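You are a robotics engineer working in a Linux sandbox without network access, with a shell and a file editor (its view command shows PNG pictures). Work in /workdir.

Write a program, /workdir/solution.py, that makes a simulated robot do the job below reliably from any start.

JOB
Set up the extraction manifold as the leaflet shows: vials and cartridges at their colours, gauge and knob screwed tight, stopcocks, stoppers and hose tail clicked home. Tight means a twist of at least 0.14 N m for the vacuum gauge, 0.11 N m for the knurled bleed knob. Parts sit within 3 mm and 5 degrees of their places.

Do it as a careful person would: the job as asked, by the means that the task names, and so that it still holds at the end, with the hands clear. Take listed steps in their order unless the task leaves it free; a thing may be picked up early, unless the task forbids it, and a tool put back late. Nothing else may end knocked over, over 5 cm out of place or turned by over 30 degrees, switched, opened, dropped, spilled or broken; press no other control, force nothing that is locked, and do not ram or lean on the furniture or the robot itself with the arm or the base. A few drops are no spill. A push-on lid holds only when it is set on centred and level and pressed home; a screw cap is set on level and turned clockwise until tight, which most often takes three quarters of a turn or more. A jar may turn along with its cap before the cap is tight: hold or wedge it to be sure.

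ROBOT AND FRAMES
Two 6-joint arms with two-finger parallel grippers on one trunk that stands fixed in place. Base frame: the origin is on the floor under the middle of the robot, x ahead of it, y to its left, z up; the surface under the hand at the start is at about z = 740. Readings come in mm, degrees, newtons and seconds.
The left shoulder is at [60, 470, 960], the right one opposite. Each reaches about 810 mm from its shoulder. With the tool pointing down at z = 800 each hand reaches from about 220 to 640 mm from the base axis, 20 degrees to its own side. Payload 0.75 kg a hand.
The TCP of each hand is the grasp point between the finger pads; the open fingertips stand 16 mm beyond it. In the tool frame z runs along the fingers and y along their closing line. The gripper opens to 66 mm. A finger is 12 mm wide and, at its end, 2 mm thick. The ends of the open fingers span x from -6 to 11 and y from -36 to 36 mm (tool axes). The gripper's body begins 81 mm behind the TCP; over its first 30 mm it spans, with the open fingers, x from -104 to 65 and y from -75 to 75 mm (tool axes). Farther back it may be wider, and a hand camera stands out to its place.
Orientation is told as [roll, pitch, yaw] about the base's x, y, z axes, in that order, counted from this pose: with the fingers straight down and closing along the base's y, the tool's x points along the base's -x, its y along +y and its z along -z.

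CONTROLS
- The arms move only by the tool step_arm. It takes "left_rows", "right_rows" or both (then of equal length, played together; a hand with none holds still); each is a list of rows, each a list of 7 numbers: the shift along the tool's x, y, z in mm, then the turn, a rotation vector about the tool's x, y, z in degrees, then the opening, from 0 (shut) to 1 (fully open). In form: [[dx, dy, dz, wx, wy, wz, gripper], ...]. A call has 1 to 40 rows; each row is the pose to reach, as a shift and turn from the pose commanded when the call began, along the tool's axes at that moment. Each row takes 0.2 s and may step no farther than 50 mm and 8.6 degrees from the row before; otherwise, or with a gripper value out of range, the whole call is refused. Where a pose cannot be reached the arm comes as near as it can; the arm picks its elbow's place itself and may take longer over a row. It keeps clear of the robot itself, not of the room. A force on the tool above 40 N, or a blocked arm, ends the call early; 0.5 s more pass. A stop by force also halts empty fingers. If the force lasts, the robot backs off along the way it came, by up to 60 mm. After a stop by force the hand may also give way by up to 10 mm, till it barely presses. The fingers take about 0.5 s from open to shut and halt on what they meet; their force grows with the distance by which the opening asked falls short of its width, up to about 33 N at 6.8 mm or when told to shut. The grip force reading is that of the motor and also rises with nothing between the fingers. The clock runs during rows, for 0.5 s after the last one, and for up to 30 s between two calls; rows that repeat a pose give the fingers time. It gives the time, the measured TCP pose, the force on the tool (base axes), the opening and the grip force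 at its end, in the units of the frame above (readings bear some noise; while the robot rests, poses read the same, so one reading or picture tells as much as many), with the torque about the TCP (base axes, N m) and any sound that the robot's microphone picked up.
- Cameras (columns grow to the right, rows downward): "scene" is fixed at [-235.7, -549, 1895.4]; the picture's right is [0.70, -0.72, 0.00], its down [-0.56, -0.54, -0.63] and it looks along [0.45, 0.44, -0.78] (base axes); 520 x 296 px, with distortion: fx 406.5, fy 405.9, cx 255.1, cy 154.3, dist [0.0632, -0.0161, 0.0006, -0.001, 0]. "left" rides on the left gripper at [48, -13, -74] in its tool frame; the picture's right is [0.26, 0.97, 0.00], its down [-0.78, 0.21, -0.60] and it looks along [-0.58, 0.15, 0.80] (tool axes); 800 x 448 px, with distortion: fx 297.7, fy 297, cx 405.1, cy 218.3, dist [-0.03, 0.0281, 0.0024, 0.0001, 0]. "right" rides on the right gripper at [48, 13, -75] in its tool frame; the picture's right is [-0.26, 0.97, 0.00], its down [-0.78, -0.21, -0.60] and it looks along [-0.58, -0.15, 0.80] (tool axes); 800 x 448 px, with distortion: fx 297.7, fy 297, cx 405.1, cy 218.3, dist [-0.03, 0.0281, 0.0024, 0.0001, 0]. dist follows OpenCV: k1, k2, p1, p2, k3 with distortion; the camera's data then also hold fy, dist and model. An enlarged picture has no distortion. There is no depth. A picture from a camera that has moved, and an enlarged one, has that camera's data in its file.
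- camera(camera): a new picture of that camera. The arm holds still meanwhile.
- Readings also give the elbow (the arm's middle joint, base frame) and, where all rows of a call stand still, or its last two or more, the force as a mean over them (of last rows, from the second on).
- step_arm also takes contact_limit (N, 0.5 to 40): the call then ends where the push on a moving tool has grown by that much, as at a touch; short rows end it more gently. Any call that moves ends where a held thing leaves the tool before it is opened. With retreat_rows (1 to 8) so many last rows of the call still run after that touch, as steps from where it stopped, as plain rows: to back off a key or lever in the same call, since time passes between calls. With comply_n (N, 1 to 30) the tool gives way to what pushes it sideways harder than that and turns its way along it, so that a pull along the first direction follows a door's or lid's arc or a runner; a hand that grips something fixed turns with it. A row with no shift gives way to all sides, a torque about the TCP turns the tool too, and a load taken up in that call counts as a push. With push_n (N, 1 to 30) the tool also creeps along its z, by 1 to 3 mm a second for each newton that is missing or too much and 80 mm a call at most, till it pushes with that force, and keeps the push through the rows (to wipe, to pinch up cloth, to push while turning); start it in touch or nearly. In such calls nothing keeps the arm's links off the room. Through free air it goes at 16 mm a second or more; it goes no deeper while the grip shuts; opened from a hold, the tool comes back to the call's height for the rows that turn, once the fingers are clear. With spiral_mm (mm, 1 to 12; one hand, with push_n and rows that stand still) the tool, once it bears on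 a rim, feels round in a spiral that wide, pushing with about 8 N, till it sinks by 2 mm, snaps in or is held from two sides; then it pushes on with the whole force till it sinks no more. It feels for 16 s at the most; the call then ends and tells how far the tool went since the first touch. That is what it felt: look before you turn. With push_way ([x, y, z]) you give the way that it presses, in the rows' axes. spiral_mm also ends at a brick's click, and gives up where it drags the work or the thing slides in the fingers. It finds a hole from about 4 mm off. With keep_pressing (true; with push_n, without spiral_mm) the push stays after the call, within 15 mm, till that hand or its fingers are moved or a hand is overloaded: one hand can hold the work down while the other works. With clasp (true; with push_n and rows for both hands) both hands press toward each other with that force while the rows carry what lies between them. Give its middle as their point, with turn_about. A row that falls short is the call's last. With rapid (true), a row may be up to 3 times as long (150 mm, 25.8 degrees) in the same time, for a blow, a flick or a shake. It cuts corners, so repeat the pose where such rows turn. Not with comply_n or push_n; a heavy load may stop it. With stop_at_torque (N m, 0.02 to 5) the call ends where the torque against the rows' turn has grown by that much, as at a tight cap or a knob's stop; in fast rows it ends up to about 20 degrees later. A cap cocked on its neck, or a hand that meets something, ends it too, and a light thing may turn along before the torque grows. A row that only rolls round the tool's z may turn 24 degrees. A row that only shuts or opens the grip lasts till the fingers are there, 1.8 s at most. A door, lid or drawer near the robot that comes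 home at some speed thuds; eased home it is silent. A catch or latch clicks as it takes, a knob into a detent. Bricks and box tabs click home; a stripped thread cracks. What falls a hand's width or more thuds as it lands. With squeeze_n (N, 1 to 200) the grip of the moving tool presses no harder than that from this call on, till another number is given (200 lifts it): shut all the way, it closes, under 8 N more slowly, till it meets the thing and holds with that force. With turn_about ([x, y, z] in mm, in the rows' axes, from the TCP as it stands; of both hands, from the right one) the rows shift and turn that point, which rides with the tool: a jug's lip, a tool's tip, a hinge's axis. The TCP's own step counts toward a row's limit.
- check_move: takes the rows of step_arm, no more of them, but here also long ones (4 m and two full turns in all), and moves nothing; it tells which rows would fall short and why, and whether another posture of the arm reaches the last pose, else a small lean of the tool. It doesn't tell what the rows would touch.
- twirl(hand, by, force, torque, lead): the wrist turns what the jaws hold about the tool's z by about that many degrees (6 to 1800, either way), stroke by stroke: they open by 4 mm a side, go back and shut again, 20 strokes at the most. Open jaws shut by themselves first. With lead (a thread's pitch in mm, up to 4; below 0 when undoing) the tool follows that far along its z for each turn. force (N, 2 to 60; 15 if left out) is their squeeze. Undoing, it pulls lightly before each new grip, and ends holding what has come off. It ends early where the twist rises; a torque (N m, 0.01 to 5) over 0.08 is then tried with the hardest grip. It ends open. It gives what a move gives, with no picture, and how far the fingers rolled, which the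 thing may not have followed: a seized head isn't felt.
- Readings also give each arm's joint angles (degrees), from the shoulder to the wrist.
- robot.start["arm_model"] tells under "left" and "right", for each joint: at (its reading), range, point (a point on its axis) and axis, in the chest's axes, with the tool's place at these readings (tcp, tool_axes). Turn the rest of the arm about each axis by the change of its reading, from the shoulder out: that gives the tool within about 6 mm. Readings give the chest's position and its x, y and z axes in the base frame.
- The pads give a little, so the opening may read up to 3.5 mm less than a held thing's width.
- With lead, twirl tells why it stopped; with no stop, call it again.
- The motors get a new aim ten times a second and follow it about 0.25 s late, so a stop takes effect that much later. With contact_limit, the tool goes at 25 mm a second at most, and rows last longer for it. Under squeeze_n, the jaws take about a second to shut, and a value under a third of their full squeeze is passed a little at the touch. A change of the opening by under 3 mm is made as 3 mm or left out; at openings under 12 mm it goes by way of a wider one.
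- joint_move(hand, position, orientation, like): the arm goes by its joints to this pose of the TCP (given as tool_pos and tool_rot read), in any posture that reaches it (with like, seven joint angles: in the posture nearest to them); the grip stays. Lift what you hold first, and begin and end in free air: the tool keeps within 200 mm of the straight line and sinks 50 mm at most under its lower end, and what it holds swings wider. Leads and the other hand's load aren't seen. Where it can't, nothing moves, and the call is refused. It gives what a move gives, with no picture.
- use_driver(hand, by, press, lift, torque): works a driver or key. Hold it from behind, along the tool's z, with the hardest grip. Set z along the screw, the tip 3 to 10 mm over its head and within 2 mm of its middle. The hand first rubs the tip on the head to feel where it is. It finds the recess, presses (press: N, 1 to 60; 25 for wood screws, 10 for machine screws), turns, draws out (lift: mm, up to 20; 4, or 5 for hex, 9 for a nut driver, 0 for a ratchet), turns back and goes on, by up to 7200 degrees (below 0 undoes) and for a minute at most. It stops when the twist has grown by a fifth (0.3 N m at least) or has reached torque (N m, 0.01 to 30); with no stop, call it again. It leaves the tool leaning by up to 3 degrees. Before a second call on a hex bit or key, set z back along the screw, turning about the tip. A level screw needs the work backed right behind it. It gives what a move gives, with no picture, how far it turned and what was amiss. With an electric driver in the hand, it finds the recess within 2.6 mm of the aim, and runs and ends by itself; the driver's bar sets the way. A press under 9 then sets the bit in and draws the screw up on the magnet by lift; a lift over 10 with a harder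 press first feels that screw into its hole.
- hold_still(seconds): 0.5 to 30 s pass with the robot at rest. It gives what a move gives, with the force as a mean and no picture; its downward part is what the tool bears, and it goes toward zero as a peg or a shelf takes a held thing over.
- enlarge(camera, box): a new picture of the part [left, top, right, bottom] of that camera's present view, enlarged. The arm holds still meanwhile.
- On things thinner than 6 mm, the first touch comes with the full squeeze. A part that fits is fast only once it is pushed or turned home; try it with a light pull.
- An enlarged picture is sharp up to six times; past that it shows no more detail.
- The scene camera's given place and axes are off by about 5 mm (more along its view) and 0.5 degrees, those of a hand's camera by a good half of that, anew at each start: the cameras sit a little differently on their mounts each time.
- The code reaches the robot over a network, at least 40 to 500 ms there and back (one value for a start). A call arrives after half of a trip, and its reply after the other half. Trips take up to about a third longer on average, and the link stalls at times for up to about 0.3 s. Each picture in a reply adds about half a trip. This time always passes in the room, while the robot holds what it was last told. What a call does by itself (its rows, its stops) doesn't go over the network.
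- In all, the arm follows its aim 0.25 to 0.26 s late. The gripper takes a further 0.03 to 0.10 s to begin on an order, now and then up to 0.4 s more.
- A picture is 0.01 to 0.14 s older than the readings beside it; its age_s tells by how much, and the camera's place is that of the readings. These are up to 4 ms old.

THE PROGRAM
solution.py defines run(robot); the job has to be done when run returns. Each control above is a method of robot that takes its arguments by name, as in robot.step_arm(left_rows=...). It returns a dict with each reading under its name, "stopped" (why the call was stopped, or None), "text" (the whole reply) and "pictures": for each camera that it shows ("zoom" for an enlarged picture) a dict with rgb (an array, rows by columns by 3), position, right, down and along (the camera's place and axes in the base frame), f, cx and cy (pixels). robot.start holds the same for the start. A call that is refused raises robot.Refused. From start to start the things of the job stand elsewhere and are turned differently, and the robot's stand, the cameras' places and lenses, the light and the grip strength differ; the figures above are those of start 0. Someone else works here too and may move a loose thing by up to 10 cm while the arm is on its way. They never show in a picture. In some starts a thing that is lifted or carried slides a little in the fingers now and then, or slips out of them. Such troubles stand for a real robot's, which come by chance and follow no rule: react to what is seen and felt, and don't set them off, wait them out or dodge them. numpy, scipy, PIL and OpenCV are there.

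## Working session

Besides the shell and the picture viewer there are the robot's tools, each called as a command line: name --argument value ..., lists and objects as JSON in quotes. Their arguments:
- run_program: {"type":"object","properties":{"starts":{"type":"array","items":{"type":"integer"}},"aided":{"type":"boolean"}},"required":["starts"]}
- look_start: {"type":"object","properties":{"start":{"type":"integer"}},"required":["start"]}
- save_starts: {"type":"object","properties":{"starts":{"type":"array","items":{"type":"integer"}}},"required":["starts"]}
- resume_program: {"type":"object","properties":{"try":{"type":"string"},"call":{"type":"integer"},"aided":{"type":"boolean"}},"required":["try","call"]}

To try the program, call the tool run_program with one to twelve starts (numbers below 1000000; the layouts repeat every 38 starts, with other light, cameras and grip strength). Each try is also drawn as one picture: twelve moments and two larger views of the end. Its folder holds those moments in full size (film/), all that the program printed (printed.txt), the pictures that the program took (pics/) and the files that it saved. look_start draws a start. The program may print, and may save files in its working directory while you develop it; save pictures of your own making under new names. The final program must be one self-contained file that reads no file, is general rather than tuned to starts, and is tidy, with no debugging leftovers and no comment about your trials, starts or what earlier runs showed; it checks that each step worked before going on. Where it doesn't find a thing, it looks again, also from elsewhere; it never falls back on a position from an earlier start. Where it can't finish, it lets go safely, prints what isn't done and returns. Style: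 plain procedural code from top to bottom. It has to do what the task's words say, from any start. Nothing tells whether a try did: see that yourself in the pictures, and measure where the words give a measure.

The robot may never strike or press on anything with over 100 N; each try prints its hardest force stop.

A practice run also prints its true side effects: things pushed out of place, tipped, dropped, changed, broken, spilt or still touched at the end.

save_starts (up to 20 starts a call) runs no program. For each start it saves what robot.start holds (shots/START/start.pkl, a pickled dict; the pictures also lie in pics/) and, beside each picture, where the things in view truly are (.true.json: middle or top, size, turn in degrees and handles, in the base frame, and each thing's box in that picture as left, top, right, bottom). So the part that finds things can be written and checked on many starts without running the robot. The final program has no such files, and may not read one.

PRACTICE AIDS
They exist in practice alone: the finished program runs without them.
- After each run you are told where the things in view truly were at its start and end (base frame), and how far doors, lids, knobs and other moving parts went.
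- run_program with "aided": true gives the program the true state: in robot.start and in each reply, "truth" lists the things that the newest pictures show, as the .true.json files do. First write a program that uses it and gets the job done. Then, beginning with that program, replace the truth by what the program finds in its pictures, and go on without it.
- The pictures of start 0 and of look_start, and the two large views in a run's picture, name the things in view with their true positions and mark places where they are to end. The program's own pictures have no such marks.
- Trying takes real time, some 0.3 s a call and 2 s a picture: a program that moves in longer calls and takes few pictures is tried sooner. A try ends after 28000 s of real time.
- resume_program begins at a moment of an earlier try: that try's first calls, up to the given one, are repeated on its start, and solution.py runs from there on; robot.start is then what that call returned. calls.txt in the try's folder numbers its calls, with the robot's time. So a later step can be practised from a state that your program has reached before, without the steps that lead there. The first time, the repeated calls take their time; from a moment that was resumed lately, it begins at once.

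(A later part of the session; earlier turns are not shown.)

```bash
cd /workdir; cat src/60_move.py; cat tools/t_screw.py; cat tools/dev_full.py; cat tools/ed.py
```

```text
# ------------------------------------------------------------------ driving the arms

JOINT_LOW = np.array([-100, -95, 10, -165, 16, -168]) * DEG
JOINT_HIGH = np.array([100, 65.5, 170, 165, 120, 168]) * DEG
SAG = np.array([0, -.2, -.1, -.7, -.27, -1]) * DEG          # per N m of weight
FRICTION = np.array([.17, .55, .15, .12, .22, .18]) * DEG   # how far a joint trails its aim
LOAD_FRICTION = np.array([0, .09, .1, 0, 0, 0]) * DEG
GIVE = np.array([.35, .32, .11, 1., .35, 2.]) * DEG         # per N m that the tool exerts


def call(control, **arguments):
    try:
        reply = getattr(S.robot, control)(**arguments)
    except S.robot.Refused as refusal:
        raise Trouble(f"{control} was refused: {refusal}")
    take_readings(reply)
    S.heard += str(reply.get("heard") or "")
    for hand, held in S.held.items():
        if held:
            held.thing.T = tool(hand) @ held.grip
    return reply


def take_readings(reply):
    for hand in HANDS:
        S.q[hand], S.width[hand] = joint_reading(reply, hand), float(reply[hand + "_width"])


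def tool(hand):
    return true_tool(hand, S.q[hand])


def joints_for(hand, T):
    """What the joints must read for the tool to be truly at T; NaN where out of reach."""
    q = backward(hand, T)
    return q - joint_errors(hand, q - S.errors[hand][:6])


def leeway(q):
    """How far (radians) the joints are from their limits and from a stretched elbow; below 0 if out of reach."""
    return np.nan_to_num(np.minimum(q - JOINT_LOW, JOINT_HIGH - q).min(-1), nan=-1.)


def lag(hand, q):
    """By how much the aim leads each joint against its weight, and by how much more to make it move."""
    torque, load = weight_torque(hand, q), S.load[hand] * 9.81 * down_torque(hand, q)
    trim = S.trim[hand]
    return SAG * torque - GIVE * load + trim.mean(0), FRICTION + LOAD_FRICTION * abs(torque + load) + (trim[1] - trim[0]) / 2


def down_torque(hand, q, point=np.zeros(3)):
    """The joints' torques (N m) for one newton downward at a point of the tool."""
    points, axes, T = chain(hand, q)
    return .001 * np.cross(apply(T, point)[..., None, :] - points, axes)[..., 2]


def rows_for(hand, aims):
    """The rows of one call for as many of the aims as fit into it, and the aim of each row."""
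    origin, last, played, rows = forward(hand, S.aim[hand]), S.aim[hand], [], [np.zeros(6)]
    for aim in aims:
        step = (gap(origin, forward(hand, aim)) - rows[-1]) / [49, 49, 49, 8.4 * DEG, 8.4 * DEG, 8.4 * DEG]
        parts = np.linspace(last, aim, 2 + int(max(norm(step[:3]), norm(step[3:])) * 1.02))[1:]
        if played and (len(rows) + len(parts) > 41 or norm(rows[-1][3:]) > 110 * DEG):
            break
        rows += list(gap(origin, forward(hand, parts)))
        played.append(len(parts))
        last = aim
    return np.array(rows[1:]) / [1, 1, 1, DEG, DEG, DEG], played


def send(hand, aims, openings=None, **options):
    """Plays aims for the joints, as a rule one a row, in as many calls as it takes."""
    openings = np.broadcast_to(S.opening[hand] if openings is None else openings, len(aims))
    while True:
        rows, played = rows_for(hand, aims)
        done = len(played)
        rows = np.c_[rows, np.repeat(np.clip(openings[:done] / FULL_OPENING, 0, 1), played)]
        reply = call("step_arm", **{hand + "_rows": rows.round(4).tolist()}, **options)
        S.aim[hand], S.opening[hand] = aims[done - 1], float(openings[done - 1])
        if "out of reach" in reply["text"]:
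            reply["stopped"] = reply["stopped"] or "out of reach"
        if reply["stopped"]:
            S.aim[hand], S.adrift[hand] = S.q[hand] + lag(hand, S.q[hand])[0], True
        aims, openings = aims[done:], openings[done:]
        if reply["stopped"] or len(aims) == 0:
            return reply


def in_steps(hand, waypoints, stride, twist):
    """Joint angles along waypoints, so that no step is longer than stride (mm) or turns more than twist (degrees)."""
    dense = np.vstack([np.linspace(a, b, 24, endpoint=False) for a, b in zip(waypoints[:-1], waypoints[1:])] + [waypoints[-1]])
    T = forward(hand, dense)
    steps = gap(T[:-1], T[1:])
    length = np.max([norm(steps[:, :3]) / stride, norm(steps[:, 3:]) / DEG / twist, abs(np.diff(dense, axis=0)).max(1) / DEG / twist / 1.2], 0)
    way = np.r_[0, np.cumsum(length + 1e-9)]
    marks = [0.]
    while marks[-1] < way[-1]:
        marks.append(marks[-1] + min(1., .3 + .35 * (len(marks) - 1), .2 + .45 * (way[-1] - marks[-1])))
    marks = np.array(marks[1:]) * way[-1] / marks[-1]
    return np.stack([np.interp(marks, way, dense[:, j]) for j in range(6)], 1)


def headings(start, path):
    """For each step of a path, which way each joint has lately had to move: -1, 0 or 1."""
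    way, idle, ways = np.zeros(6), np.zeros(6), []
    for q in path:
        moves = abs(q - start) > FRICTION / 8
        way, start, idle = np.where(moves, np.sign(q - start), way), np.where(moves, q, start), np.where(moves, 0, idle + 1)
        ways.append(way * (idle < 5))  # a joint that is led for long creeps after its aim
    return np.array(ways)


def follow(hand, waypoints, stride=42., twist=7., dwell=2, opening=None, learn=True, relax=True, push=0.):
    """Takes the joints through waypoints, leading each by its lag, and leaves them at rest in the last."""
    path = in_steps(hand, np.vstack([S.q[hand], waypoints]), stride, twist)
    way = headings(S.q[hand], path)
    sag, friction = lag(hand, path)
    aims = path + sag + way * friction + push * GIVE * down_torque(hand, path)
    aims = np.vstack([aims] + [aims[-1]] * dwell + [path[-1] + sag[-1]] * relax)
    openings = np.where(np.arange(len(aims)) < len(path) / 2, S.opening[hand], opening or S.opening[hand])
    reply = send(hand, aims, openings)
    if learn and dwell > 1 and not reply["stopped"]:
        short = np.clip(path[-1] - S.q[hand], -FRICTION, FRICTION) * (way[-1] == [[-1], [1]])
        S.trim[hand] = np.clip(S.trim[hand] + .7 * short, -2 * FRICTION, 2 * FRICTION)
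    return reply


def line_to(hand, T):
    """Waypoints that take the tool to T in a straight line."""
    way = gap(tool(hand), T)
    shares = np.linspace(0, 1, 2 + int(max(norm(way[:3]) / 12, norm(way[3:]) / (8 * DEG))))[1:]
    q = joints_for(hand, tool(hand) @ nudge(shares[:, None] * way))
    if not np.isfinite(q).all() or abs(np.diff(np.vstack([S.q[hand], q]), axis=0)).max() > 60 * DEG:
        raise Trouble(f"the {hand} arm cannot go straight there")
    return q


def glide(hand, T, stride=10., **options):
    reply = follow(hand, line_to(hand, T), stride, 4., **options)
    if reply["stopped"]:
        raise Trouble(f"the {hand} hand was stopped: {reply['stopped']}")
    return reply


def resync(hand):
    """After a stop, gives the arm an absolute aim again, where it stands in free air."""
    if not S.adrift[hand]:
        return
    S.aim[hand], S.adrift[hand] = S.q[hand] + lag(hand, S.q[hand])[0], False
    T = forward(hand, S.aim[hand])
    angles = Rotation.from_matrix(T[:3, :3] @ TOOL_DOWN).as_euler("xyz", degrees=True)
    try:
        call("joint_move", hand=hand, position=T[:3, 3].tolist(), orientation=angles.tolist(),
             like=np.insert(S.aim[hand] / joint_signs(hand), 2, 0).tolist())
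    except Trouble:
        pass


def arrive(hand, T, points, near_enough):
    """Goes to T, and corrects the joints till some points of the tool are where they should be."""
    for attempt in range(4):
        glide(hand, T, dwell=3)
        miss = apply(T, points) - apply(tool(hand), points)
        note("  arrive", miss[norm(miss * [1, 1, .4]).argmax()])
        if norm(miss * [1, 1, .4]).max() < near_enough * (1 + .25 * attempt):
            break


def bear_down(hand, T, force, point):
    """Aims the tool at T, and beyond that by as much as makes a point of it press straight down with this force."""
    q, lower = joints_for(hand, np.array([T, shift(0, 0, -1) @ T]))
    if not np.isfinite(q + lower).all():
        raise Trouble(f"the {hand} arm cannot reach there")
    sag, friction = lag(hand, q)
    aim = q + sag + np.tanh((lower - q) / (.02 * DEG)) * friction + force * GIVE * down_torque(hand, q, point)
    return send(hand, np.array([(S.aim[hand] + aim) / 2, aim, aim, aim]))


def ease(hand):
    """Lets the arm stand without pushing."""
    return send(hand, [S.q[hand] + lag(hand, S.q[hand])[0]] * 2)


def set_fingers(hand, opening, **options):
    return send(hand, [S.aim[hand]], opening, **options)
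import sys,glob,re,numpy as np
np.set_printoptions(precision=2,suppress=True,linewidth=200)
for pat in sys.argv[1:]:
  for f in sorted(glob.glob(f'/workdir/runs/{pat}*/notes.txt')):
    cur=None; outs=[]
    for l in open(f):
        w=l.split()
        if len(w)>3 and w[1]=='stroke' and w[2] in('knob','gauge'): cur=dict(kind=w[2],hand=w[3],angle=w[5],tilt=w[6],r=[],t=[],off=[]); outs.append(cur)
        elif cur and len(w)>3 and w[1]=='stroke':
            cur['t'].append(float(w[2])); cur['off'].append(np.array(re.findall(r'\[(.*?)\]',l)[2].split(),float))
        elif cur and len(w)>2 and w[1]=='resistance': cur['r'].append(float(w[2]))
    for c in outs:
        r=np.array(c['r']); t=np.array(c['t'][1:len(r)+1]); L=2160 if c['kind']=='knob' else 1080
        if not len(r): continue
        end=t+float(c['angle']); free=r[end<L-60]
        print(f.split('/')[3][:11].ljust(11),c['kind'][:4],c['hand'][0],c['angle'][:-3].rjust(3),c['tilt'].rjust(3),'free %.2f±%.2f'%((np.median(free),free.std()) if len(free) else (9,9)),'then',r[end>=L-60][:8],len(r[end>=L-60]),'off',np.abs(c['off']).max(0).round(1))
import sys; sys.path.insert(0,'/workdir/tools')
from live import *
@guarded
def run(robot):
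    LIMIT[0]=4200
    if MOCK: warm(robot,"W")
    else: begin(robot); survey(); save_warm()
    undone=[]
    try: do_steps(undone)
    except Trouble as t: print("STOP",t,undone); note("!! STOP",t)
    clear_hands()
def sub(p,*pairs):
    p='/workdir/'+p; s=open(p).read()
    for a,b in pairs:
        assert s.count(a)>=1,(p,a)
        s=s.replace(a,b)
    open(p,'w').write(s)
def swap(p,start,end,new):
    p='/workdir/'+p; s=open(p).read(); i=s.index(start); j=s.index(end,i+1) if end else len(s)
    open(p,'w').write(s[:i]+new+s[j:])
```

```bash
cd /workdir; cat src/72_parts.py; sed -n 130,245p src/75_grips.py
```

```text
# ------------------------------------------------------------------ keeping track of the parts

SEARCH_ORDER = ["gauge", "knob", "cartridge", "vial", "stopcock", "stopper", "hose tail"]
ZONES = {"left": [(330, 260), (500, 300), (480, 520), (300, 720), (480, 740)],
         "right": [(300, -60), (470, 0), (620, -60), (620, -270), (460, -330), (290, -310)]}


def parked(hand):
    return norm(tool(hand)[:3, 3] - PARKING[hand]) < 40


def activate(hand):
    """Gets the other arm out of the way."""
    if not parked(OTHER[hand]):
        park(OTHER[hand])


def nearest_hand(point):
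    """The hand that is at work, if it can look at the point closely; else the nearer one."""
    distance = {h: norm((point - SHOULDER[h])[:2]) + 90 * parked(h) for h in HANDS}
    return min(HANDS, key=distance.get)


def overlook(hand, spots, distances=(300, 380)):
    activate(hand)
    views = []
    for spot in spots:
        view = view_point(hand, np.array([*spot, TABLE + 30]), distances, 1.8, [v.sight for v in views[-2:]], 55, S.things, 42)
        views += [view] if view else []
    return views


def close_views(point, count=2, zoom=3.5, but=(), distances=(170, 240), best=25):
    first = nearest_hand(point)
    for hand in (first, OTHER[first]):
        activate(hand)
        views = []
        for _ in range(count):
            view = view_point(hand, point, distances, zoom, [v.sight for v in views], 62, but, best)
            views += [view] if view else []
        if views:
            return views
    return []


def find_leaflet(views):
    """Puts the leaflet's stand among the things to keep clear of."""
    probes = [(stuff, weight, z + TABLE, points) for stuff, weight, z, points in PATTERNS["leaflet"]]
    fits = []
    for x, y, yaw, _ in vote(views, probes, np.array([[560, -300], [880, 560.]]), 5, np.arange(-130, -49, 3) * DEG, 3, 40):
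        T = level(x, y, TABLE + 132.3, yaw) @ pose(LEAFLET_LEAN)
        fits.append(fit_shape(views, [camera_of(v) for v in views], SHAPES["leaflet"], T, spread(T, [25, 25, 2], [1, 1, 5]), (30, 16, 8, 4, 3), 3))
    best = max(fits, key=lambda f: f.share * f.counts.sum() ** .3)
    note("leaflet", best.share, best.counts, best.T[:3, 3], best.T[:3, 2])
    if best.share > .4:
        S.things.append(new_thing("leaflet"))
        S.things[-1].T = best.T
    return best.share > .4


def table_top(views):
    """A map of the bench, in cells of 4 mm, that tells where the table's top is."""
    looks = (layer_map(views, "table", TABLE, BENCH[0], 4, (175, 378))[0] > .5).astype(np.uint8)
    _, labels, areas, _ = cv2.connectedComponentsWithStats(cv2.morphologyEx(looks, cv2.MORPH_OPEN, np.ones((5, 5), np.uint8)))
    large = (areas[labels, 4] > 600) & (labels > 0)
    return cv2.fillConvexPoly(0 * looks, cv2.convexHull(cv2.findNonZero(large.astype(np.uint8))), 1)


def take_fit(thing, fit):
    thing.T, thing.mode, thing.handle_seen = fit.T, fit.mode, getattr(fit, "handle_seen", False)
    note("seen", thing.kind, fit.mode and fit.mode.name, fit.rating, middle_of(thing).round(), round(angle_between(fit.T[:3, 2], EZ) / DEG))


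def inspect(kind, point, everywhere, thing=None):
    """The fit of a part to close views of a place, or None if it isn't there; thing is the part as it was last known."""
    tall, but = HEIGHT[kind] > 50, [thing] * bool(thing)
    views = close_views(point, 2, 2.2 if tall else 3.5, but, best=52 if tall and point[2] > TABLE + 35 else 30)
    if not views:
        return None
    fits = seek_part(kind, views, point[:2] + [[-36], [36]], but, everywhere, 2)
    if thing:
        fit = fit_part(kind, thing.T, [masked(v, things_before(v, thing)) for v in views], (5, 5, 3), (5, 5, 15))
        fit.mode, fit.rating = thing.mode, fit.rating + .02
        fits = sorted(fits + [fit], key=lambda f: -f.rating)
    note("  inspect", kind, point.round(), [(f.mode and f.mode.name, round(float(f.rating), 2)) for f in fits[:3]])
    return fits[0] if fits and fits[0].rating > .48 else None


def missing():
    kinds = sorted(RESTS, key=lambda kind: SEARCH_ORDER.index(family(kind)))
    return [kind for kind in kinds if len(known(kind)) < PART_COUNTS[kind]]


def collect_parts(views, region, sure, everywhere=False):
    """Adds the missing parts that the views show; fits that are rated under sure get a close look."""
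    maps, doubtful = {}, []

    def vacant(fit):
        middle = apply(fit.T, [0, 0, HEIGHT[fit.kind] / 2])
        return fit.kind in missing() and not any(within(t, middle[:2], 3) for t in S.things if t.kind in RESTS)

    def add(fit, kind):
        S.things.append(new_thing(kind))
        take_fit(S.things[-1], fit)

    for kind in missing():
        for fit in seek_part(kind, views, region, everywhere=everywhere, tries=4 + PART_COUNTS[kind], maps=maps):
            fit.kind = kind
            if fit.rating > sure and vacant(fit):
                add(fit, kind)
            elif fit.rating > .17:
                doubtful.append(fit)
    tried = []
    for fit in sorted(doubtful, key=lambda f: -f.rating):
        point = apply(fit.T, [0, 0, HEIGHT[fit.kind] / 2])
        earlier = [p for kind, p in tried if kind == fit.kind]
        if vacant(fit) and len(earlier) < 2 + PART_COUNTS[fit.kind] and all(norm(p - point) > 25 for p in earlier):
            tried.append((fit.kind, point))
            closer = inspect(fit.kind, point, everywhere)
            if closer:
                add(closer, fit.kind)


def search(near=None):
    """Looks for the missing parts: first near a place, then all over the bench."""
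    for attempt in range(0 if near is not None else 2, 5):
        if not missing():
            return
        if attempt < 2:
            size = 130 + 110 * attempt
            spots = near[:2] + CIRCLE[S.random.integers(9)::12 - 3 * attempt] * size * .5
            views, region = overlook(nearest_hand(near), spots, (260, 340)), np.clip(near[:2] + [[-size], [size]], *BENCH)
        else:
            views = [v for h in HANDS for v in overlook(h, ZONES[h] + S.random.normal(0, 35, (len(ZONES[h]), 2)), (260, 340))]
            region = BENCH
        collect_parts(views, region, .7, near is not None and attempt != 2)


def survey():
    """Finds all things, and learns on the way where the hands and cameras truly are."""
    find_plates()
    far_views = []
    for hand, count in (("left", 12), ("right", 10)):
        activate(hand)
        calibrate_arm(hand, count)
        S.views += overlook(hand, ZONES[hand])
        for y in (110 * SIDE[hand], 280 * SIDE[hand]):
            far_views.append(view_point(hand, np.array([700., 170 + y, 880]), (380, 480), 1, steepest=75, but=S.unknown))
    link_arms()
    S.calibrated = True
    recalibrate()
    link_arms()
    if find_leaflet([v for v in far_views if v]):
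        S.unknown[0].shape.pop()
    S.unknown[0].shape[0] = block(700, 2000, 0, TABLE + 95, (540, 0))
    S.table_top = table_top(S.views)
    collect_parts(S.views, BENCH, .66)
    S.views = []
    search()
    if not missing():
        S.unknown[0].shape.pop(0)
        S.unknown = [t for t in S.unknown if t.shape]


def pose_at(place):
    return place.plate.T @ place.at if place.plate else place.at


def free_holes(thing):
    """The places for a thing in those holes of the tray that are empty."""
    tray = known("tray")[0]
    holes = [place_on(tray, shift(x, y, TRAY_TOP) @ mode.T, mode.sunk, 25, mode)
             for mode in RESTS[thing.kind] if mode.sunk for x, y in TRAY_HOLES]
    others = [t for t in S.things if t.kind in RESTS and t is not thing]
    holes = [hole for hole in holes if not any(within(t, pose_at(hole)[:2, 3], 12) for t in others)]
    return sorted(holes, key=lambda hole: norm(pose_at(hole)[:3, 3] - SHOULDER["left"]))


def free_spots(thing, count):
    """Some places for a thing on bare spots of the table and the tray."""
    spots = S.random.uniform(*BENCH, (6000, 2))
    ring = spots[:, None] + np.r_[[[0, 0]], CIRCLE[::3], CIRCLE[::6] / 2] * (HEIGHT[thing.kind] / 2 + 16)
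    tray = known("tray")[0]
    on_tray = within(tray, ring, -2).all(1)
    floor = np.where(on_tray, tray.T[2, 3] + TRAY_TOP, TABLE)
    level_ground = look_up(S.table_top, (spots[:, None] + CIRCLE[::4] * (HEIGHT[thing.kind] / 2 + 30) - BENCH[0]) / 4, 0).all(1)
    X = np.concatenate([ring, np.broadcast_to(floor[:, None, None] + 5, (*ring.shape[:2], 1))], 2)
    room = clearance(X, 0, obstacles(thing), 0)
    apart = np.max([norm(spots - SHOULDER[h][:2]) for h in HANDS], 0)
    good = np.flatnonzero((on_tray | level_ground) & (room > 4))
    good = good[np.argsort(apart[good] + S.random.uniform(0, 160, len(good)))[:count]]
    as_now = ["inverted"] * bool(thing.T[2, 2] < -.95)
    modes = [m for m in RESTS[thing.kind] if m.name in SET_DOWN[family(thing.kind)] + as_now]
    return [place_on(None, level(*spots[k], floor[k], S.random.uniform(0, 2 * np.pi)) @ mode.T, 0, 25, mode,
                     (mode.name != "upright") * 2 + on_tray[k] * 1.5)
            for k in good for mode in [modes[S.random.integers(len(modes))]]]


def spare_place(thing, *shunned):
    """A place for a part to wait in, well away from some things."""
    for place in free_holes(thing) + free_spots(thing, 30):
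        if all(norm((pose_at(place) - other.T)[:2, 3]) > 130 for other in shunned):
            return place
    raise Trouble(f"there is no room to put the {thing.kind} down")


def shut_in(thing, manifold):
    """Whether no hand could take a part from where it is once the manifold stands."""
    S.cramped = 1
    return not np.isfinite(list(rate_taking(thing, known("tray") + known("leaflet") + [manifold]).values())).any()


def in_the_way(thing):
    """A part that keeps the hands from a thing and could be put elsewhere, or None."""
    movable = [t for t in S.things if t.kind in RESTS and t is not thing and not t.home and len(t.tried) < 3]
    S.cramped = 1
    cost = np.min(list(rate_taking(thing, [t for t in S.things if not any(t is m for m in movable)]).values()), 0)
    good = np.isfinite(cost)
    if not movable or not good.any():
        return None
    balls = hand_balls(2 * HOLDS[family(thing.kind)][0][0] + 14)
    balls = np.vstack([balls, balls - [0, 0, 30, 0], balls - [0, 0, 60, 0]])
    X = apply(thing.T @ inv(grips_for(thing.kind).G[good]), balls[:, :3])
    room = np.array([clearance(X, balls[:, 3], [t], 0) for t in movable])
    room = room[:, (cost[good] + 6 * (room < 5).sum(0)).argmin()]
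    note("in the way", thing.kind, cost.min(), [(t.kind, round(float(r))) for t, r in zip(movable, room) if r < 20])
    return movable[room.argmin()] if room.min() < 15 else None


def plan(thing, goal, squeezes=(0, 1, 2.5)):
    """The next move on a thing's way to its goal; if there is none, with the fingers opened less and some mm less room to spare."""
    for S.cramped in squeezes:
        move = best_move(thing, goal)
        if move:
            return move
    return None


def best_move(thing, goal):
    """The hand, its grip, and the place to take a thing to next."""
    grips, keyed = grips_for(thing.kind), thing.kind in KEYED
    tilt = grips.tilt[:, None]
    setting = np.where(abs(tilt) <= 70, (tilt / 45) ** 2 + .5 * (tilt < 0), np.inf)
    blind = 2.5 * (thing.kind == "stopcock") * (apply(grips.G, [0, -12, 18])[..., 0] < 5)  # the camera can't see the handle

    def any_way_round(cost):
        return cost if keyed else cost.min(-1, keepdims=True)

    taking = {h: cost + staleness(thing, h, grips.G) for h, cost in rate_taking(thing).items()}
    placing = {h: setting + blind + any_way_round(rate_grips(thing, pose_at(goal)[None], h, np.isfinite(setting), goal.lift)[0])
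               for h in HANDS}
    moves = [(cost.min(), h, cost, goal) for h in HANDS for cost in [taking[h] + placing[h]]]
    if not all(np.isfinite(list(costs.values())).any() for costs in (taking, placing)):
        note("no grip", thing.kind, np.min(list(taking.values())), np.min(list(placing.values())))
        return None

    def by_way_of(stops):
        poses = np.array([pose_at(stop) for stop in stops])
        tools = {h: rate_grips(thing, poses, h, np.isfinite(np.minimum(taking[h], placing[h])).any(1, keepdims=True)) for h in HANDS}
        for k, stop in enumerate(stops):
            for a in range(24 if keyed and stop.plate else 1):
                there = {h: np.roll(tools[h][k], a, -1) for h in HANDS}
                onward = min(30 + norm(poses[k, :2, 3] - pose_at(goal)[:2, 3]) / 50, *[(grips.cost + placing[h] + there[h]).min() for h in HANDS])
                for h in HANDS:
                    cost = taking[h] + any_way_round(there[h]) + (setting if stop.plate else 0)
                    yield cost.min() + stop.cost + onward + 1, h, cost, Record(**{**vars(stop), "at": stop.at @ AZIMUTHS[a]})

    for worth, count in ((9, 0), (16, 20), (24, 60)) if thing.kind in RESTS else ():
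        if min(m[0] for m in moves) > worth:
            stops = free_spots(thing, count) if count else free_holes(thing)[:3] + [Record(**{**vars(goal), "cost": 2})] * keyed
            moves += by_way_of(stops) if stops else []
    total, hand, cost, place = min(moves, key=lambda m: m[0])
    if not np.isfinite(total):
        return None
    k, a = np.unravel_index(cost.argmin(), cost.shape)
    note("plan", thing.kind, hand, "tilt", grips.tilt[k], "height", grips.height[k], "grip", grips.cost[k, a], "take", taking[hand][k, a], "total", total,
         "direct", min(m[0] for m in moves[:2]), place is not goal and (place.mode and place.mode.name, pose_at(place)[:3, 3].round()))
    return Record(hand=hand, G=grips.G[k, a], radius=grips.radius[k], place=place)
```

```bash
cd /workdir; cat tools/t_yaw.py; python tools/t_yaw.py 029 030 2>&1 | cut -c1-200 | tail -60; python tools/t_screw.py 029 030 031 032 033 034 | cut -c1-170
```

```text
"""dev: tool rotation during the last presses on stopcocks"""
import sys; sys.path.insert(0,'/workdir/tools')
from lib import *
for run in sys.argv[1:]:
    D,V=restore(run,[]); L=D['log']
    for k,(name,kw,r,_) in enumerate(L):
        if 'snap' in str(r.get('heard')):
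            v=[v for v in V if v.call<=k][-1]
            if v.held and v.held[0]=='stopcock':
                h=v.hand; G=v.held[1]; cov=[T for kk,T in v.T.values() if kk=='cover'][0]
                ys=[(yaw_of(true_tool(h,joint_reading(L[j][2],h))@G)-yaw_of(cov))/DEG for j in range(k-7,k+3) if h+'_tool_pos' in L[j][2]]
                sight=unit(apply(inv(G),mount(h)[:3,3])-[0,-12,18])
                print(run,round(r['time_s']),'port',apply(inv(cov),(true_tool(h,joint_reading(r,h))@G)[:3,3])[0].round(),'sight',sight.round(2),((np.array(ys)+180)%360-180).round(1))
Traceback (most recent call last):
  File "/workdir/tools/t_yaw.py", line 5, in <module>
    D,V=restore(run,[]); L=D['log']
        ~~~~~~~^^^^^^^^
  File "/workdir/tools/lib.py", line 74, in restore
    D=pickle.load(open(f'/workdir/runs/{run}/log.pkl','rb')); S.__dict__.clear(); S.__dict__.update(D['state']); S.likeness={}
                  ~~~~^^^^^^^^^^^^^^^^^^^^^^^^^^^^^^^^^^^^^
FileNotFoundError: [Errno 2] No such file or directory: '/workdir/runs/029/log.pkl'
029_start18 knob l  90 -10 free 0.04±0.06 then [0.24 0.16 0.21 0.08 0.23 0.05 0.09 0.27] 9 off [4.  1.7 2. ]
029_start18 gaug l 285   0 free 0.05±0.05 then [0.31 0.33] 2 off [0.7 0.8 0.8]
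029_start19 gaug l 285   0 free 0.03±0.04 then [0.21 0.2  0.2  0.26 0.22] 5 off [9.3 2.5 2. ]
029_start19 knob l  75 -10 free 0.04±0.04 then [0.04 0.13 0.3  0.22] 4 off [2.9 3.7 3.8]
029_start22 knob l  60  10 free 0.04±0.05 then [0.04 0.23 0.42 0.43] 4 off [1.  2.  1.2]
029_start22 gaug l 285   0 free -0.01±0.02 then [0.27 0.23] 2 off [1.1 1.  1.5]
029_start23 gaug l 285   0 free 0.06±0.03 then [0.34 0.23] 2 off [6.1 1.8 1.5]
029_start23 knob l  60   0 free -0.07±0.04 then [-0.02  0.06  0.16  0.18  0.18  0.31] 6 off [2.4 1.8 0.9]
029_start24 gaug r 120  10 free 0.03±0.02 then [0.29 0.32 0.35] 3 off [2.  1.  2.6]
029_start24 knob r  75  20 free 0.02±0.03 then [0.03 0.3  0.28] 3 off [1.8 1.5 2.2]
029_start25 knob l  75 -10 free 0.01±0.02 then [-0.03  0.16  0.25  0.18  0.13  0.12  0.19  0.22] 8 off [2.1 2.5 2.8]
029_start25 gaug l 285   0 free 0.06±0.04 then [0.43 0.32] 2 off [3.4 1.5 2.1]
029_start30 gaug l 285   0 free 0.07±0.01 then [0.15 0.39 0.34] 3 off [3.9 1.  3.1]
029_start30 knob l  75 -10 free 0.09±0.05 then [0.09 0.25 0.29] 3 off [4.9 1.6 2.9]
029_start40 gaug r 285   0 free 0.04±0.01 then [-0.01  0.12  0.23  0.2   0.14  0.53  0.49] 7 off [4.6 9.8 2.5]
029_start40 knob r 105  30 free 0.11±0.05 then [0.09 0.39 0.39] 3 off [3.  0.6 2.7]
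030_start27 knob l 105  20 free 0.01±0.04 then [0.05 0.37 0.35] 3 off [2.8 1.8 1.4]
030_start27 gaug l 285   0 free 0.08±0.05 then [0.24 0.39] 2 off [6.  1.4 1.8]
030_start28 knob l  75  10 free 0.05±0.04 then [-0.01  0.28  0.24] 3 off [1.2 1.7 2. ]
030_start28 gaug l 285   0 free 0.14±0.03 then [0.28 0.32] 2 off [1.6 0.8 1. ]
030_start29 gaug l 150  10 free -0.06±0.02 then [-0.09  0.15  0.19  0.27  0.27] 5 off [1.9 3.  2.3]
030_start29 knob l  75 -10 free 0.06±0.04 then [0.06 0.21 0.38] 3 off [3.8 1.2 2. ]
030_start31 gaug l 285   0 free 0.09±0.00 then [0.41 0.38] 2 off [3.6 1.6 3.6]
030_start31 knob r  90  20 free 0.00±0.02 then [0.14 0.36 0.42] 3 off [2.  1.5 4.6]
030_start32 gaug l 285   0 free 0.02±0.02 then [0.12 0.28 0.19 0.39 0.37] 5 off [5.3 0.7 2.1]
030_start32 knob l 105 -20 free 0.07±0.05 then [-0.07  0.36  0.41] 3 off [2.9 1.1 3.3]
030_start33 knob l 105  20 free 0.01±0.03 then [0.   0.2  0.24] 3 off [2.7 2.3 1.9]
030_start33 gaug l 285   0 free 0.05±0.03 then [0.37 0.35] 2 off [1.4 1.4 1.4]
030_start34 gaug r 285   0 free 0.03±0.02 then [0.41 0.39] 2 off [4.  6.7 1.6]
030_start34 knob r  90  20 free -0.01±0.02 then [0.14 0.17 0.2  0.21] 4 off [1.2 1.3 2.2]
030_start35 knob l  90 -20 free 0.03±0.03 then [0.19 0.23] 2 off [3.1 1.1 1.9]
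030_start35 gaug l 285   0 free -0.07±0.02 then [0.31 0.22] 2 off [1.7 1.6 1.8]
030_start36 gaug l 285   0 free 0.03±0.02 then [0.41 0.13 0.33 0.34] 4 off [8.7 3.7 2.6]
030_start62 gaug r 285   0 free 0.06±0.00 then [0.28 0.42] 2 off [2.8 4.5 1.8]
030_start62 knob l  75 -10 free 0.14±0.07 then [0.2  0.08 0.6  0.44] 4 off [5.4 1.3 6.1]
030_start64 gaug l 285   0 free 0.08±0.03 then [0.38 0.4 ] 2 off [4.2 1.  3. ]
030_start64 knob l 105 -20 free 0.05±0.04 then [0.17 0.41 0.41] 3 off [3.2 1.3 2.7]
034_start36 knob l  60   0 free -0.08±0.04 then [-0.06  0.07  0.14  0.11  0.13  0.08  0.12  0.12] 27 off [2.5 5.7 7. ]
034_start36 knob l  90 -10 free 9.00±9.00 then [0.46] 1 off [4.6 8.4 8.5]
034_start36 knob l  45   0 free 9.00±9.00 then [-0.12 -0.25 -0.23 -0.32 -0.23 -0.3  -0.28 -0.23] 24 off [2.2 4.2 7.9]
034_start36 knob l  90 -10 free 9.00±9.00 then [0.44 0.31] 2 off [1.8 3.1 3.8]
```

```bash
cd /workdir; ls runs | tail -30; ls runs/030_start27; tail -30 runs/030_start27/printed.txt | cut -c1-600
```

```text
W_start18
W_start19
W_start2
W_start20
W_start21
W_start22
W_start23
W_start24
W_start25
W_start26
W_start27
W_start28
W_start29
W_start3
W_start30
W_start31
W_start32
W_start33
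W_start34
W_start35
W_start36
W_start4
W_start40
W_start5
W_start6
W_start62
W_start64
W_start7
W_start8
W_start9
calls.txt
film
film.png
log.pkl
notes.txt
pics
printed.txt
solution.py
views
cpu 174 calls 967 MB 283
```

```bash
cd /workdir; cat tools/brief.sh; grep -n -E "stroke|resistance|!!|refit" runs/034_start36/notes.txt | cut -c1-190 | sed -n '1,20p;80,135p'
```

```text
#!/bin/bash
# brief.sh RUN_startN [extra grep pattern]: the main events
grep -e '!!' -e DONE -e 'stopped in' -e 'left the tool' -e 'heard: [^s]' -e '   missed' -e ' plan ' -e '^[0-9]* stroke' -e '^[0-9]* tamp' -e Error ${2:+-e "$2"} /workdir/runs/$1/notes.txt | grep -v 'raise Run' | sed 's/; the commanded pose is now the measured one//; s/stopped in row [0-9]* ([a-z]* hand)://; s/step_arm//; s/ height / h/; s/ grip [0-9.]* take [0-9.]*//; s/direct [0-9.inf]*//; s/ False//; s/array//; s/\.00//; s/  */ /g' | cut -c1-${W:-135} | awk '/^[0-9]* missed/{m=m" "$3; next} {if(m)printf " missed"m";"; m=""; k=$0; sub(/^[0-9]* /,"",k); if(k==last){printf "*"; next}; last=k; if($2=="DONE")print " -> "$1; else printf " %s;",$0} END{print ""}'
5:31   refit knob 0.77 0.77 141 [0.81 0.32 1.16] [-0.16 -0.68  1.61] [ -0.03   0.    -1.   765.4 ]
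14:59   refit knob 0.93 0.93 136 [0.11 0.58 0.03] [0.61 0.03 0.6 ] [ -1.     0.01  -0.   771.06]
19:74   refit knob 0.94 0.94 146 [ 0.77 -0.72  0.55] [-0.63  0.98  0.11] [ -1.     0.     0.   770.64]
40:122   refit knob 0.83 0.83 152 [0.55 0.3  0.46] [-0.14 -0.27 -2.35] [  0.     0.     1.   787.77]
42:122 stroke knob left 9.73 60.00 0 0
43:134   refit knob 0.86 0.86 127 [ 1.96 -0.05  0.21] [ 0.06 -0.2  -0.77] [  0.     0.     1.   787.98]
46:144   stroke 0.00 short 0.47 [0.2, 0.27, 0.14] [3.6, -3.4, -1.3] [0.57 0.33 0.23] 40.00 0.10
47:151   stroke 0.00 short 0.19 [0.04, 0.23, 0.07] [-0.3, -0.1, 0.7] [-0.48  0.02  0.75] 24.50 33.40
48:151   resistance -0.07 0
49:159   stroke 60.00 short -0.11 [0.02, -0.01, 0.07] [-0.2, -0.2, 2.4] [-0.31 -1.08  0.75] 24.50 33.10
50:159   resistance -0.07 0
51:163   refit knob 0.89 0.89 163 [-0.08  0.19  0.07] [ 0.11  0.77 -1.29] [ -0.01   0.     1.   787.43]
52:169   stroke 120.00 short 0.29 [-0.2, -0.24, 0.07] [-10.6, 8.5, 0.6] [-1.07  0.82 -1.13] 24.80 32.80
53:169   resistance -0.07 0
54:178   stroke 180.00 short -0.12 [0.27, 0.11, 0.09] [0.5, -2.0, 2.8] [-0.4  -0.57  0.47] 24.50 33.80
55:178   resistance -0.05 0
56:186   stroke 240.00 short 0.20 [-0.01, 0.03, 0.08] [-1.0, 0.6, 1.3] [-0.36 -0.74  0.17] 24.50 32.60
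57:186   resistance -0.06 0
58:190   refit knob 0.83 0.83 160 [-0.02  0.3   0.23] [ 0.42 -0.22  0.33] [  0.     0.01   1.   786.95]
59:196   stroke 300.00 short -0.09 [0.24, 0.23, 0.04] [1.2, -2.4, 3.1] [-0.21 -0.77  1.27] 24.80 32.20
119:422   stroke 1860.00 short -0.28 [-0.17, -0.36, 0.02] [-8.5, 5.3, 1.1] [ 0.73 -4.04  3.87] 24.50 32.70
120:422   resistance -0.15 0
121:427   refit knob 0.82 0.82 162 [-0.46  0.04  0.05] [0.4  0.21 1.9 ] [ -0.     0.01   1.   781.16]
122:432   stroke 1920.00 short 0.39 [0.15, 0.0, 0.21] [-1.3, 0.0, 1.0] [ 0.27 -2.28 -1.12] 24.50 33.20
123:432   resistance 0.07 0
124:441   stroke 1980.00 short -0.41 [-0.2, -0.36, 0.04] [-7.0, 4.2, 0.6] [-0.57 -5.29  1.88] 24.80 33.20
125:441   resistance -0.13 0
126:449   stroke 2040.00 short -0.11 [0.05, -0.2, 0.08] [-1.3, -0.6, 0.4] [-1.59 -3.87  1.41] 24.50 33.20
127:449   resistance -0.06 0
128:453   refit knob 0.83 0.83 163 [-2.75  0.05  0.  ] [1.23 0.46 1.42] [ -0.01   0.02   1.   780.48]
129:459   stroke 2100.00 short 0.43 [0.09, -0.03, 0.21] [-2.3, 0.2, -0.1] [ 0.07 -2.15 -1.3 ] 24.50 33.10
130:459   resistance 0.07 0
131:467   stroke 2160.00 short 0.60 [0.12, -0.1, 0.28] [-0.7, -2.9, 0.0] [-1.39 -3.54  1.32] 24.50 33.60
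132:467   resistance 0.14 0
133:470   refit knob 0.78 0.78 163 [-2.91 -0.25 -0.09] [ 0.63  0.9  -1.84] [ -0.02   0.01   1.   780.18]
134:476   stroke 2220.00 short 0.82 [-0.09, -0.23, 0.25] [-3.0, 1.3, 0.4] [ 0.32 -1.91  0.3 ] 24.50 33.00
135:476   resistance 0.11 0
136:479   refit knob 0.75 0.75 161 [-0.98 -0.21  0.12] [-0.55 -0.22  0.45] [  0.    -0.01   1.   780.39]
137:484   stroke 2260.00 short 1.01 [0.08, 0.06, 0.27] [-2.2, 0.5, -0.2] [ 0.48 -1.71  1.5 ] 24.50 32.70
138:484   resistance 0.13 0
139:488   refit knob 0.86 0.86 158 [-0.34  0.03 -0.08] [ 0.43  0.51 -0.65] [ -0.01   0.01   1.   780.19]
140:493   stroke 2300.00 short 0.80 [0.27, 0.38, 0.21] [8.4, -9.1, 3.6] [ 1.21 -2.66  3.59] 24.50 33.40
141:493   resistance 0.08 0
142:497   refit knob 0.79 0.79 161 [ 0.21 -0.18 -0.15] [0.71 0.57 2.07] [ -0.01   0.01   1.   780.12]
143:502   stroke 2340.00 short 0.70 [0.16, 0.12, 0.26] [-0.7, -0.5, 0.3] [ 0.64 -2.02  3.2 ] 24.50 33.00
144:502   resistance 0.12 0
145:506   refit knob 0.85 0.85 160 [-0.14 -0.03 -0.1 ] [0.23 0.67 1.39] [ -0.01   0.     1.   780.17]
146:511   stroke 2380.00 short 0.62 [0.23, 0.18, 0.26] [-0.3, -0.5, 1.7] [ 0.81 -2.36  3.  ] 24.50 32.80
147:511   resistance 0.12 0
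148:514   refit knob 0.78 0.78 158 [ 0.36  0.01 -0.18] [ 0.1  -0.98  1.5 ] [  0.02   0.     1.   780.09]
149:520   stroke 2420.00 short 0.83 [-0.3, -0.3, 0.29] [-13.7, 10.2, -1.5] [-0.45 -1.33 -0.59] 24.50 33.00
150:520   resistance 0.13 0
151:523   refit knob 0.82 0.82 166 [-2.17 -0.75 -0.12] [ 0.15 -0.89  0.32] [  0.02   0.     1.   780.15]
152:529   stroke 2460.00 short 0.84 [0.01, -0.15, 0.24] [-2.4, -0.7, 0.7] [ 0.79 -2.31  0.99] 24.50 33.00
153:529   resistance 0.10 0
154:532   refit knob 0.81 0.81 161 [-0.48  0.12 -0.16] [ 0.23  0.4  -0.02] [ -0.01   0.     1.   780.11]
155:538   stroke 2500.00 short 0.60 [0.09, 0.09, 0.28] [-1.4, -0.6, 0.4] [ 0.99 -2.93  1.49] 24.50 33.60
156:538   resistance 0.14 0
157:541   refit knob 0.80 0.80 161 [-0.12  0.01 -0.05] [0.81 0.93 1.03] [ -0.02   0.01   1.   780.22]
158:546   stroke 2540.00 short 0.63 [-0.17, -0.36, 0.23] [-8.3, 5.3, -0.3] [ 1.11 -2.6   2.68] 24.50 33.10
159:546   resistance 0.08 0
160:550   refit knob 0.80 0.80 161 [-0.07  0.12 -0.12] [0.58 0.75 1.73] [ -0.01   0.01   1.   780.15]
161:555   stroke 2580.00 short 0.71 [-0.19, -0.28, 0.25] [-12.3, 8.7, -0.9] [ 0.32 -2.05  2.49] 24.50 32.50
162:555   resistance 0.09 0
163:559   refit knob 0.83 0.83 161 [ 0.05 -0.18 -0.01] [-0.38 -1.26  0.39] [  0.02  -0.01   1.   780.26]
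164:564   stroke 2620.00 short 0.50 [0.31, 0.14, 0.2] [1.8, -4.1, 2.2] [ 1.54 -4.24  6.09] 24.50 33.10
165:564   resistance 0.06 0
166:568   refit knob 0.75 0.75 165 [-0.35 -0.07 -0.04] [0.91 1.   1.01] [ -0.02   0.02   1.   780.23]
167:574   stroke 2660.00 short 0.67 [0.05, -0.04, 0.26] [-2.2, -0.9, 1.0] [ 0.75 -2.69  1.4 ] 24.50 32.90
168:574   resistance 0.12 0
169:577   refit knob 0.79 0.79 161 [ 0.07  0.01 -0.09] [0.73 0.59 1.06] [ -0.01   0.01   1.   780.18]
170:582   stroke 2700.00 short 0.61 [-0.24, -0.29, 0.2] [-10.2, 7.7, 0.3] [ 0.66 -3.2   2.79] 24.50 33.50
171:582   resistance 0.04 0
172:586   refit knob 0.81 0.81 160 [ 0.01 -0.29 -0.14] [-0.27 -1.24  0.72] [  0.02  -0.     1.   780.13]
173:591   stroke 2740.00 short 0.62 [0.21, 0.06, 0.24] [-1.1, -1.4, -0.7] [ 1.01 -3.28  2.39] 24.50 33.10
174:591   resistance 0.10 0
```

```bash
cd /workdir; for r in runs/029_* runs/030_*; do echo -n "$(basename $r): "; grep -B3 "DONE stopcock" $r/notes.txt | grep -E "off stopcock" | sed 's/.*\[//; s/\]//' | awk '{printf "%s ", $6}'; echo; done; grep -B32 "DONE stopcock" runs/030_start27/notes.txt | tail -34 | cut -c1-200; grep -n "def with_handle" -A28 src/50_find.py
```

```text
029_start18: -0.2 -0.76 -0.07 1.69 
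029_start19: 0.47 -3.08 -0.13 -1.11 
029_start22: 0.62 -0.26 -0.37 0.34 
029_start23: -0.98 -1.23 0.42 0.37 -0.73 
029_start24: -0.7 1.09 
029_start25: -0.68 -0.27 -0.18 0.62 
029_start26: 
029_start30: -1.37 0.28 -0.56 -1.28 
029_start40: -0.02 0.44 2.65 
030_start27: 1.82 -0.32 -1.02 -1.82 
030_start28: 
030_start29: 0.67 -0.4 0.03 
030_start31: 
030_start32: -0.45 -0.77 -0.12 
030_start33: 0.34 0.05 -4.01 -3.99 
030_start34: -0.12 -0.46 -0.49 -0.13 
030_start35: -0.79 0.49 -0.41 
030_start36: 
030_start37: 
030_start62: 0.1 -1.22 -0.02 -0.69 
030_start64: -0.55 -0.4 -0.38 0.12 
--
1605   arrive [-0.15  0.01 -0.26]
1607   sink 0 [0.19 0.59 7.49] [0.9, 4.9, 3.3] 10.40
1608   sink 0 [0.38 0.52 6.52] [-0.4, 1.9, 4.4] 10.40
1609   sink 5 [ 0.15 -0.03  1.23] [-1.0, 0.0, 8.2] 10.30
1614   handle 5.00 0.70 0.49
1614   refit stopcock 0.74 0.74 214 [1.12 0.09 0.8 ] [-0.23  0.55 -0.  ] [ -0.01  -0.     1.   872.25]
1626   handle 0.00 1.40 0.28
1626   inspect stopcock [400.  90. 891.] [(None, 0.9), ('lying', 0.16)]
1626 seen stopcock None 0.90 [400.  90. 891.] 1
1626   off stopcock [-0.33 -0.53  0.19  0.32 -0.38 59.26]
1626 plan stopcock left tilt 10 height 29.80 grip 1.04 take 1.77 total 2.68 direct 2.68 False
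1636   handle 0.00 0.70 0.22
1636   refit stopcock 0.86 0.86 135 [-0.23 -0.86  0.19] [0.27 0.37 0.53] [  0.     0.01   1.   871.83]
1640   arrive [ 0.16 -0.35 -0.1 ]
1642   closed 11.40 of 12.00 12.30
1643   closed 11.00 of 12.00 32.80
1645   handle 0.00 0.70 0.19
1645   grip stopcock 0 0.79 127 [ 1.27  0.05 -0.37] [-0.09  0.28 -0.25]
1645   turn 0.87
1649   handle 0.00 0.70 0.18
1649   grip stopcock 0 0.87 130 [ 0.02 -0.1  -0.11] [0.19 0.03 0.23]
1649   plate cover 0.94 [231] [ 0.18 -1.47 -0.61 -0.16 -0.16  0.52] sd [0.08 0.09 0.13 0.04]
1653   arrive [ 0.78 -0.71  0.72]
1655   arrive [0.15 0.54 0.55]
1656   sink 0 [-1.02  0.26  3.36] [-4.0, 5.1, 0.7] 11.00
1658   sink 0 [-1.3   0.31  1.19] [2.4, -1.2, 9.2] 11.00
1659   press 14 [ 0.13 -0.26 -0.39] [-5.3, 6.2, 20.0] 11.00
1660    >> 799 step_arm heard: snap
1660   press 19 [ 0.34 -0.35 -1.47] [-2.6, 5.0, 23.9] 11.00
1665   handle 0.00 0.70 0.20
1665   refit stopcock 0.75 0.75 137 [-0.58 -0.    0.09] [-0.28 -0.06 -1.4 ] [  0.    -0.01   1.   871.17]
1665   off stopcock [ 0.24  0.53  0.09 -0.27 -0.05 -1.82]
1665 DONE stopcock
161:def with_handle(fitter, views, cameras, kind, T):
162-    """The fit that a fitter gives from the pose T; for a stopcock, begun anew if the handle shows elsewhere."""
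163-    fit = fitter(T)
164-    if kind == "stopcock":
165-        roll, shown = find_handle(views, cameras, fit.T)
166-        if abs(roll) > 11 * DEG:
167-            fit = fitter(T @ pose(about(2, roll + gap(T, fit.T)[5])))
168-            roll, shown = find_handle(views, cameras, fit.T)
169-        side_on = all(abs(unit(apply(inv(fit.T), camera[:3, 3]) - HANDLE.mean(0))[0]) > .66 for camera in cameras)
170-        if side_on and abs(gap(T, fit.T)[5]) < 20 * DEG:  # from the side, a small turn of the handle can't be told
171-            fit.T = fit.T @ pose(about(2, -gap(T, fit.T)[5]))
172-        fit.handle_seen = shown > .25 and abs(roll) < 11 * DEG and not side_on
173-        note("  handle", roll / DEG, shown, np.sqrt(np.linalg.inv(fit.firmness + np.diag([1, 1, 1, 1e3, 1e3, 1]))[5, 5]) / DEG)
174-    return fit
175-
176-
177-def fit_part(kind, T, views, place=(6, 6, 1), angle=(4, 4, 15), any_roll=True):
178-    """Fits a part to views, and rates the fit from 0 to 1."""
179-    cameras = [camera_of(v) for v in views]
180-    middle = EZ * HEIGHT[kind] / 2
181-    scale = max(v.f / norm(apply(T, middle) - C[:3, 3]) for v, C in zip(views, cameras))
182-    first = np.clip(np.max(place) * scale, 4, 40)
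183-    reaches = np.geomspace(first, 2, 2 + int(np.log2(first / 2)))
184-
185-    def fitter(start):
186-        return fit_shape(views, cameras, SHAPES[kind], start, spread(start, place, angle, middle), reaches, .5)
187-
188-    fit = with_handle(fitter, views, cameras, kind, T) if any_roll else fitter(T)
189-    colours = np.mean([agreement(v, inv(C) @ fit.T, SHAPES[kind]) for v, C in zip(views, cameras)])
```

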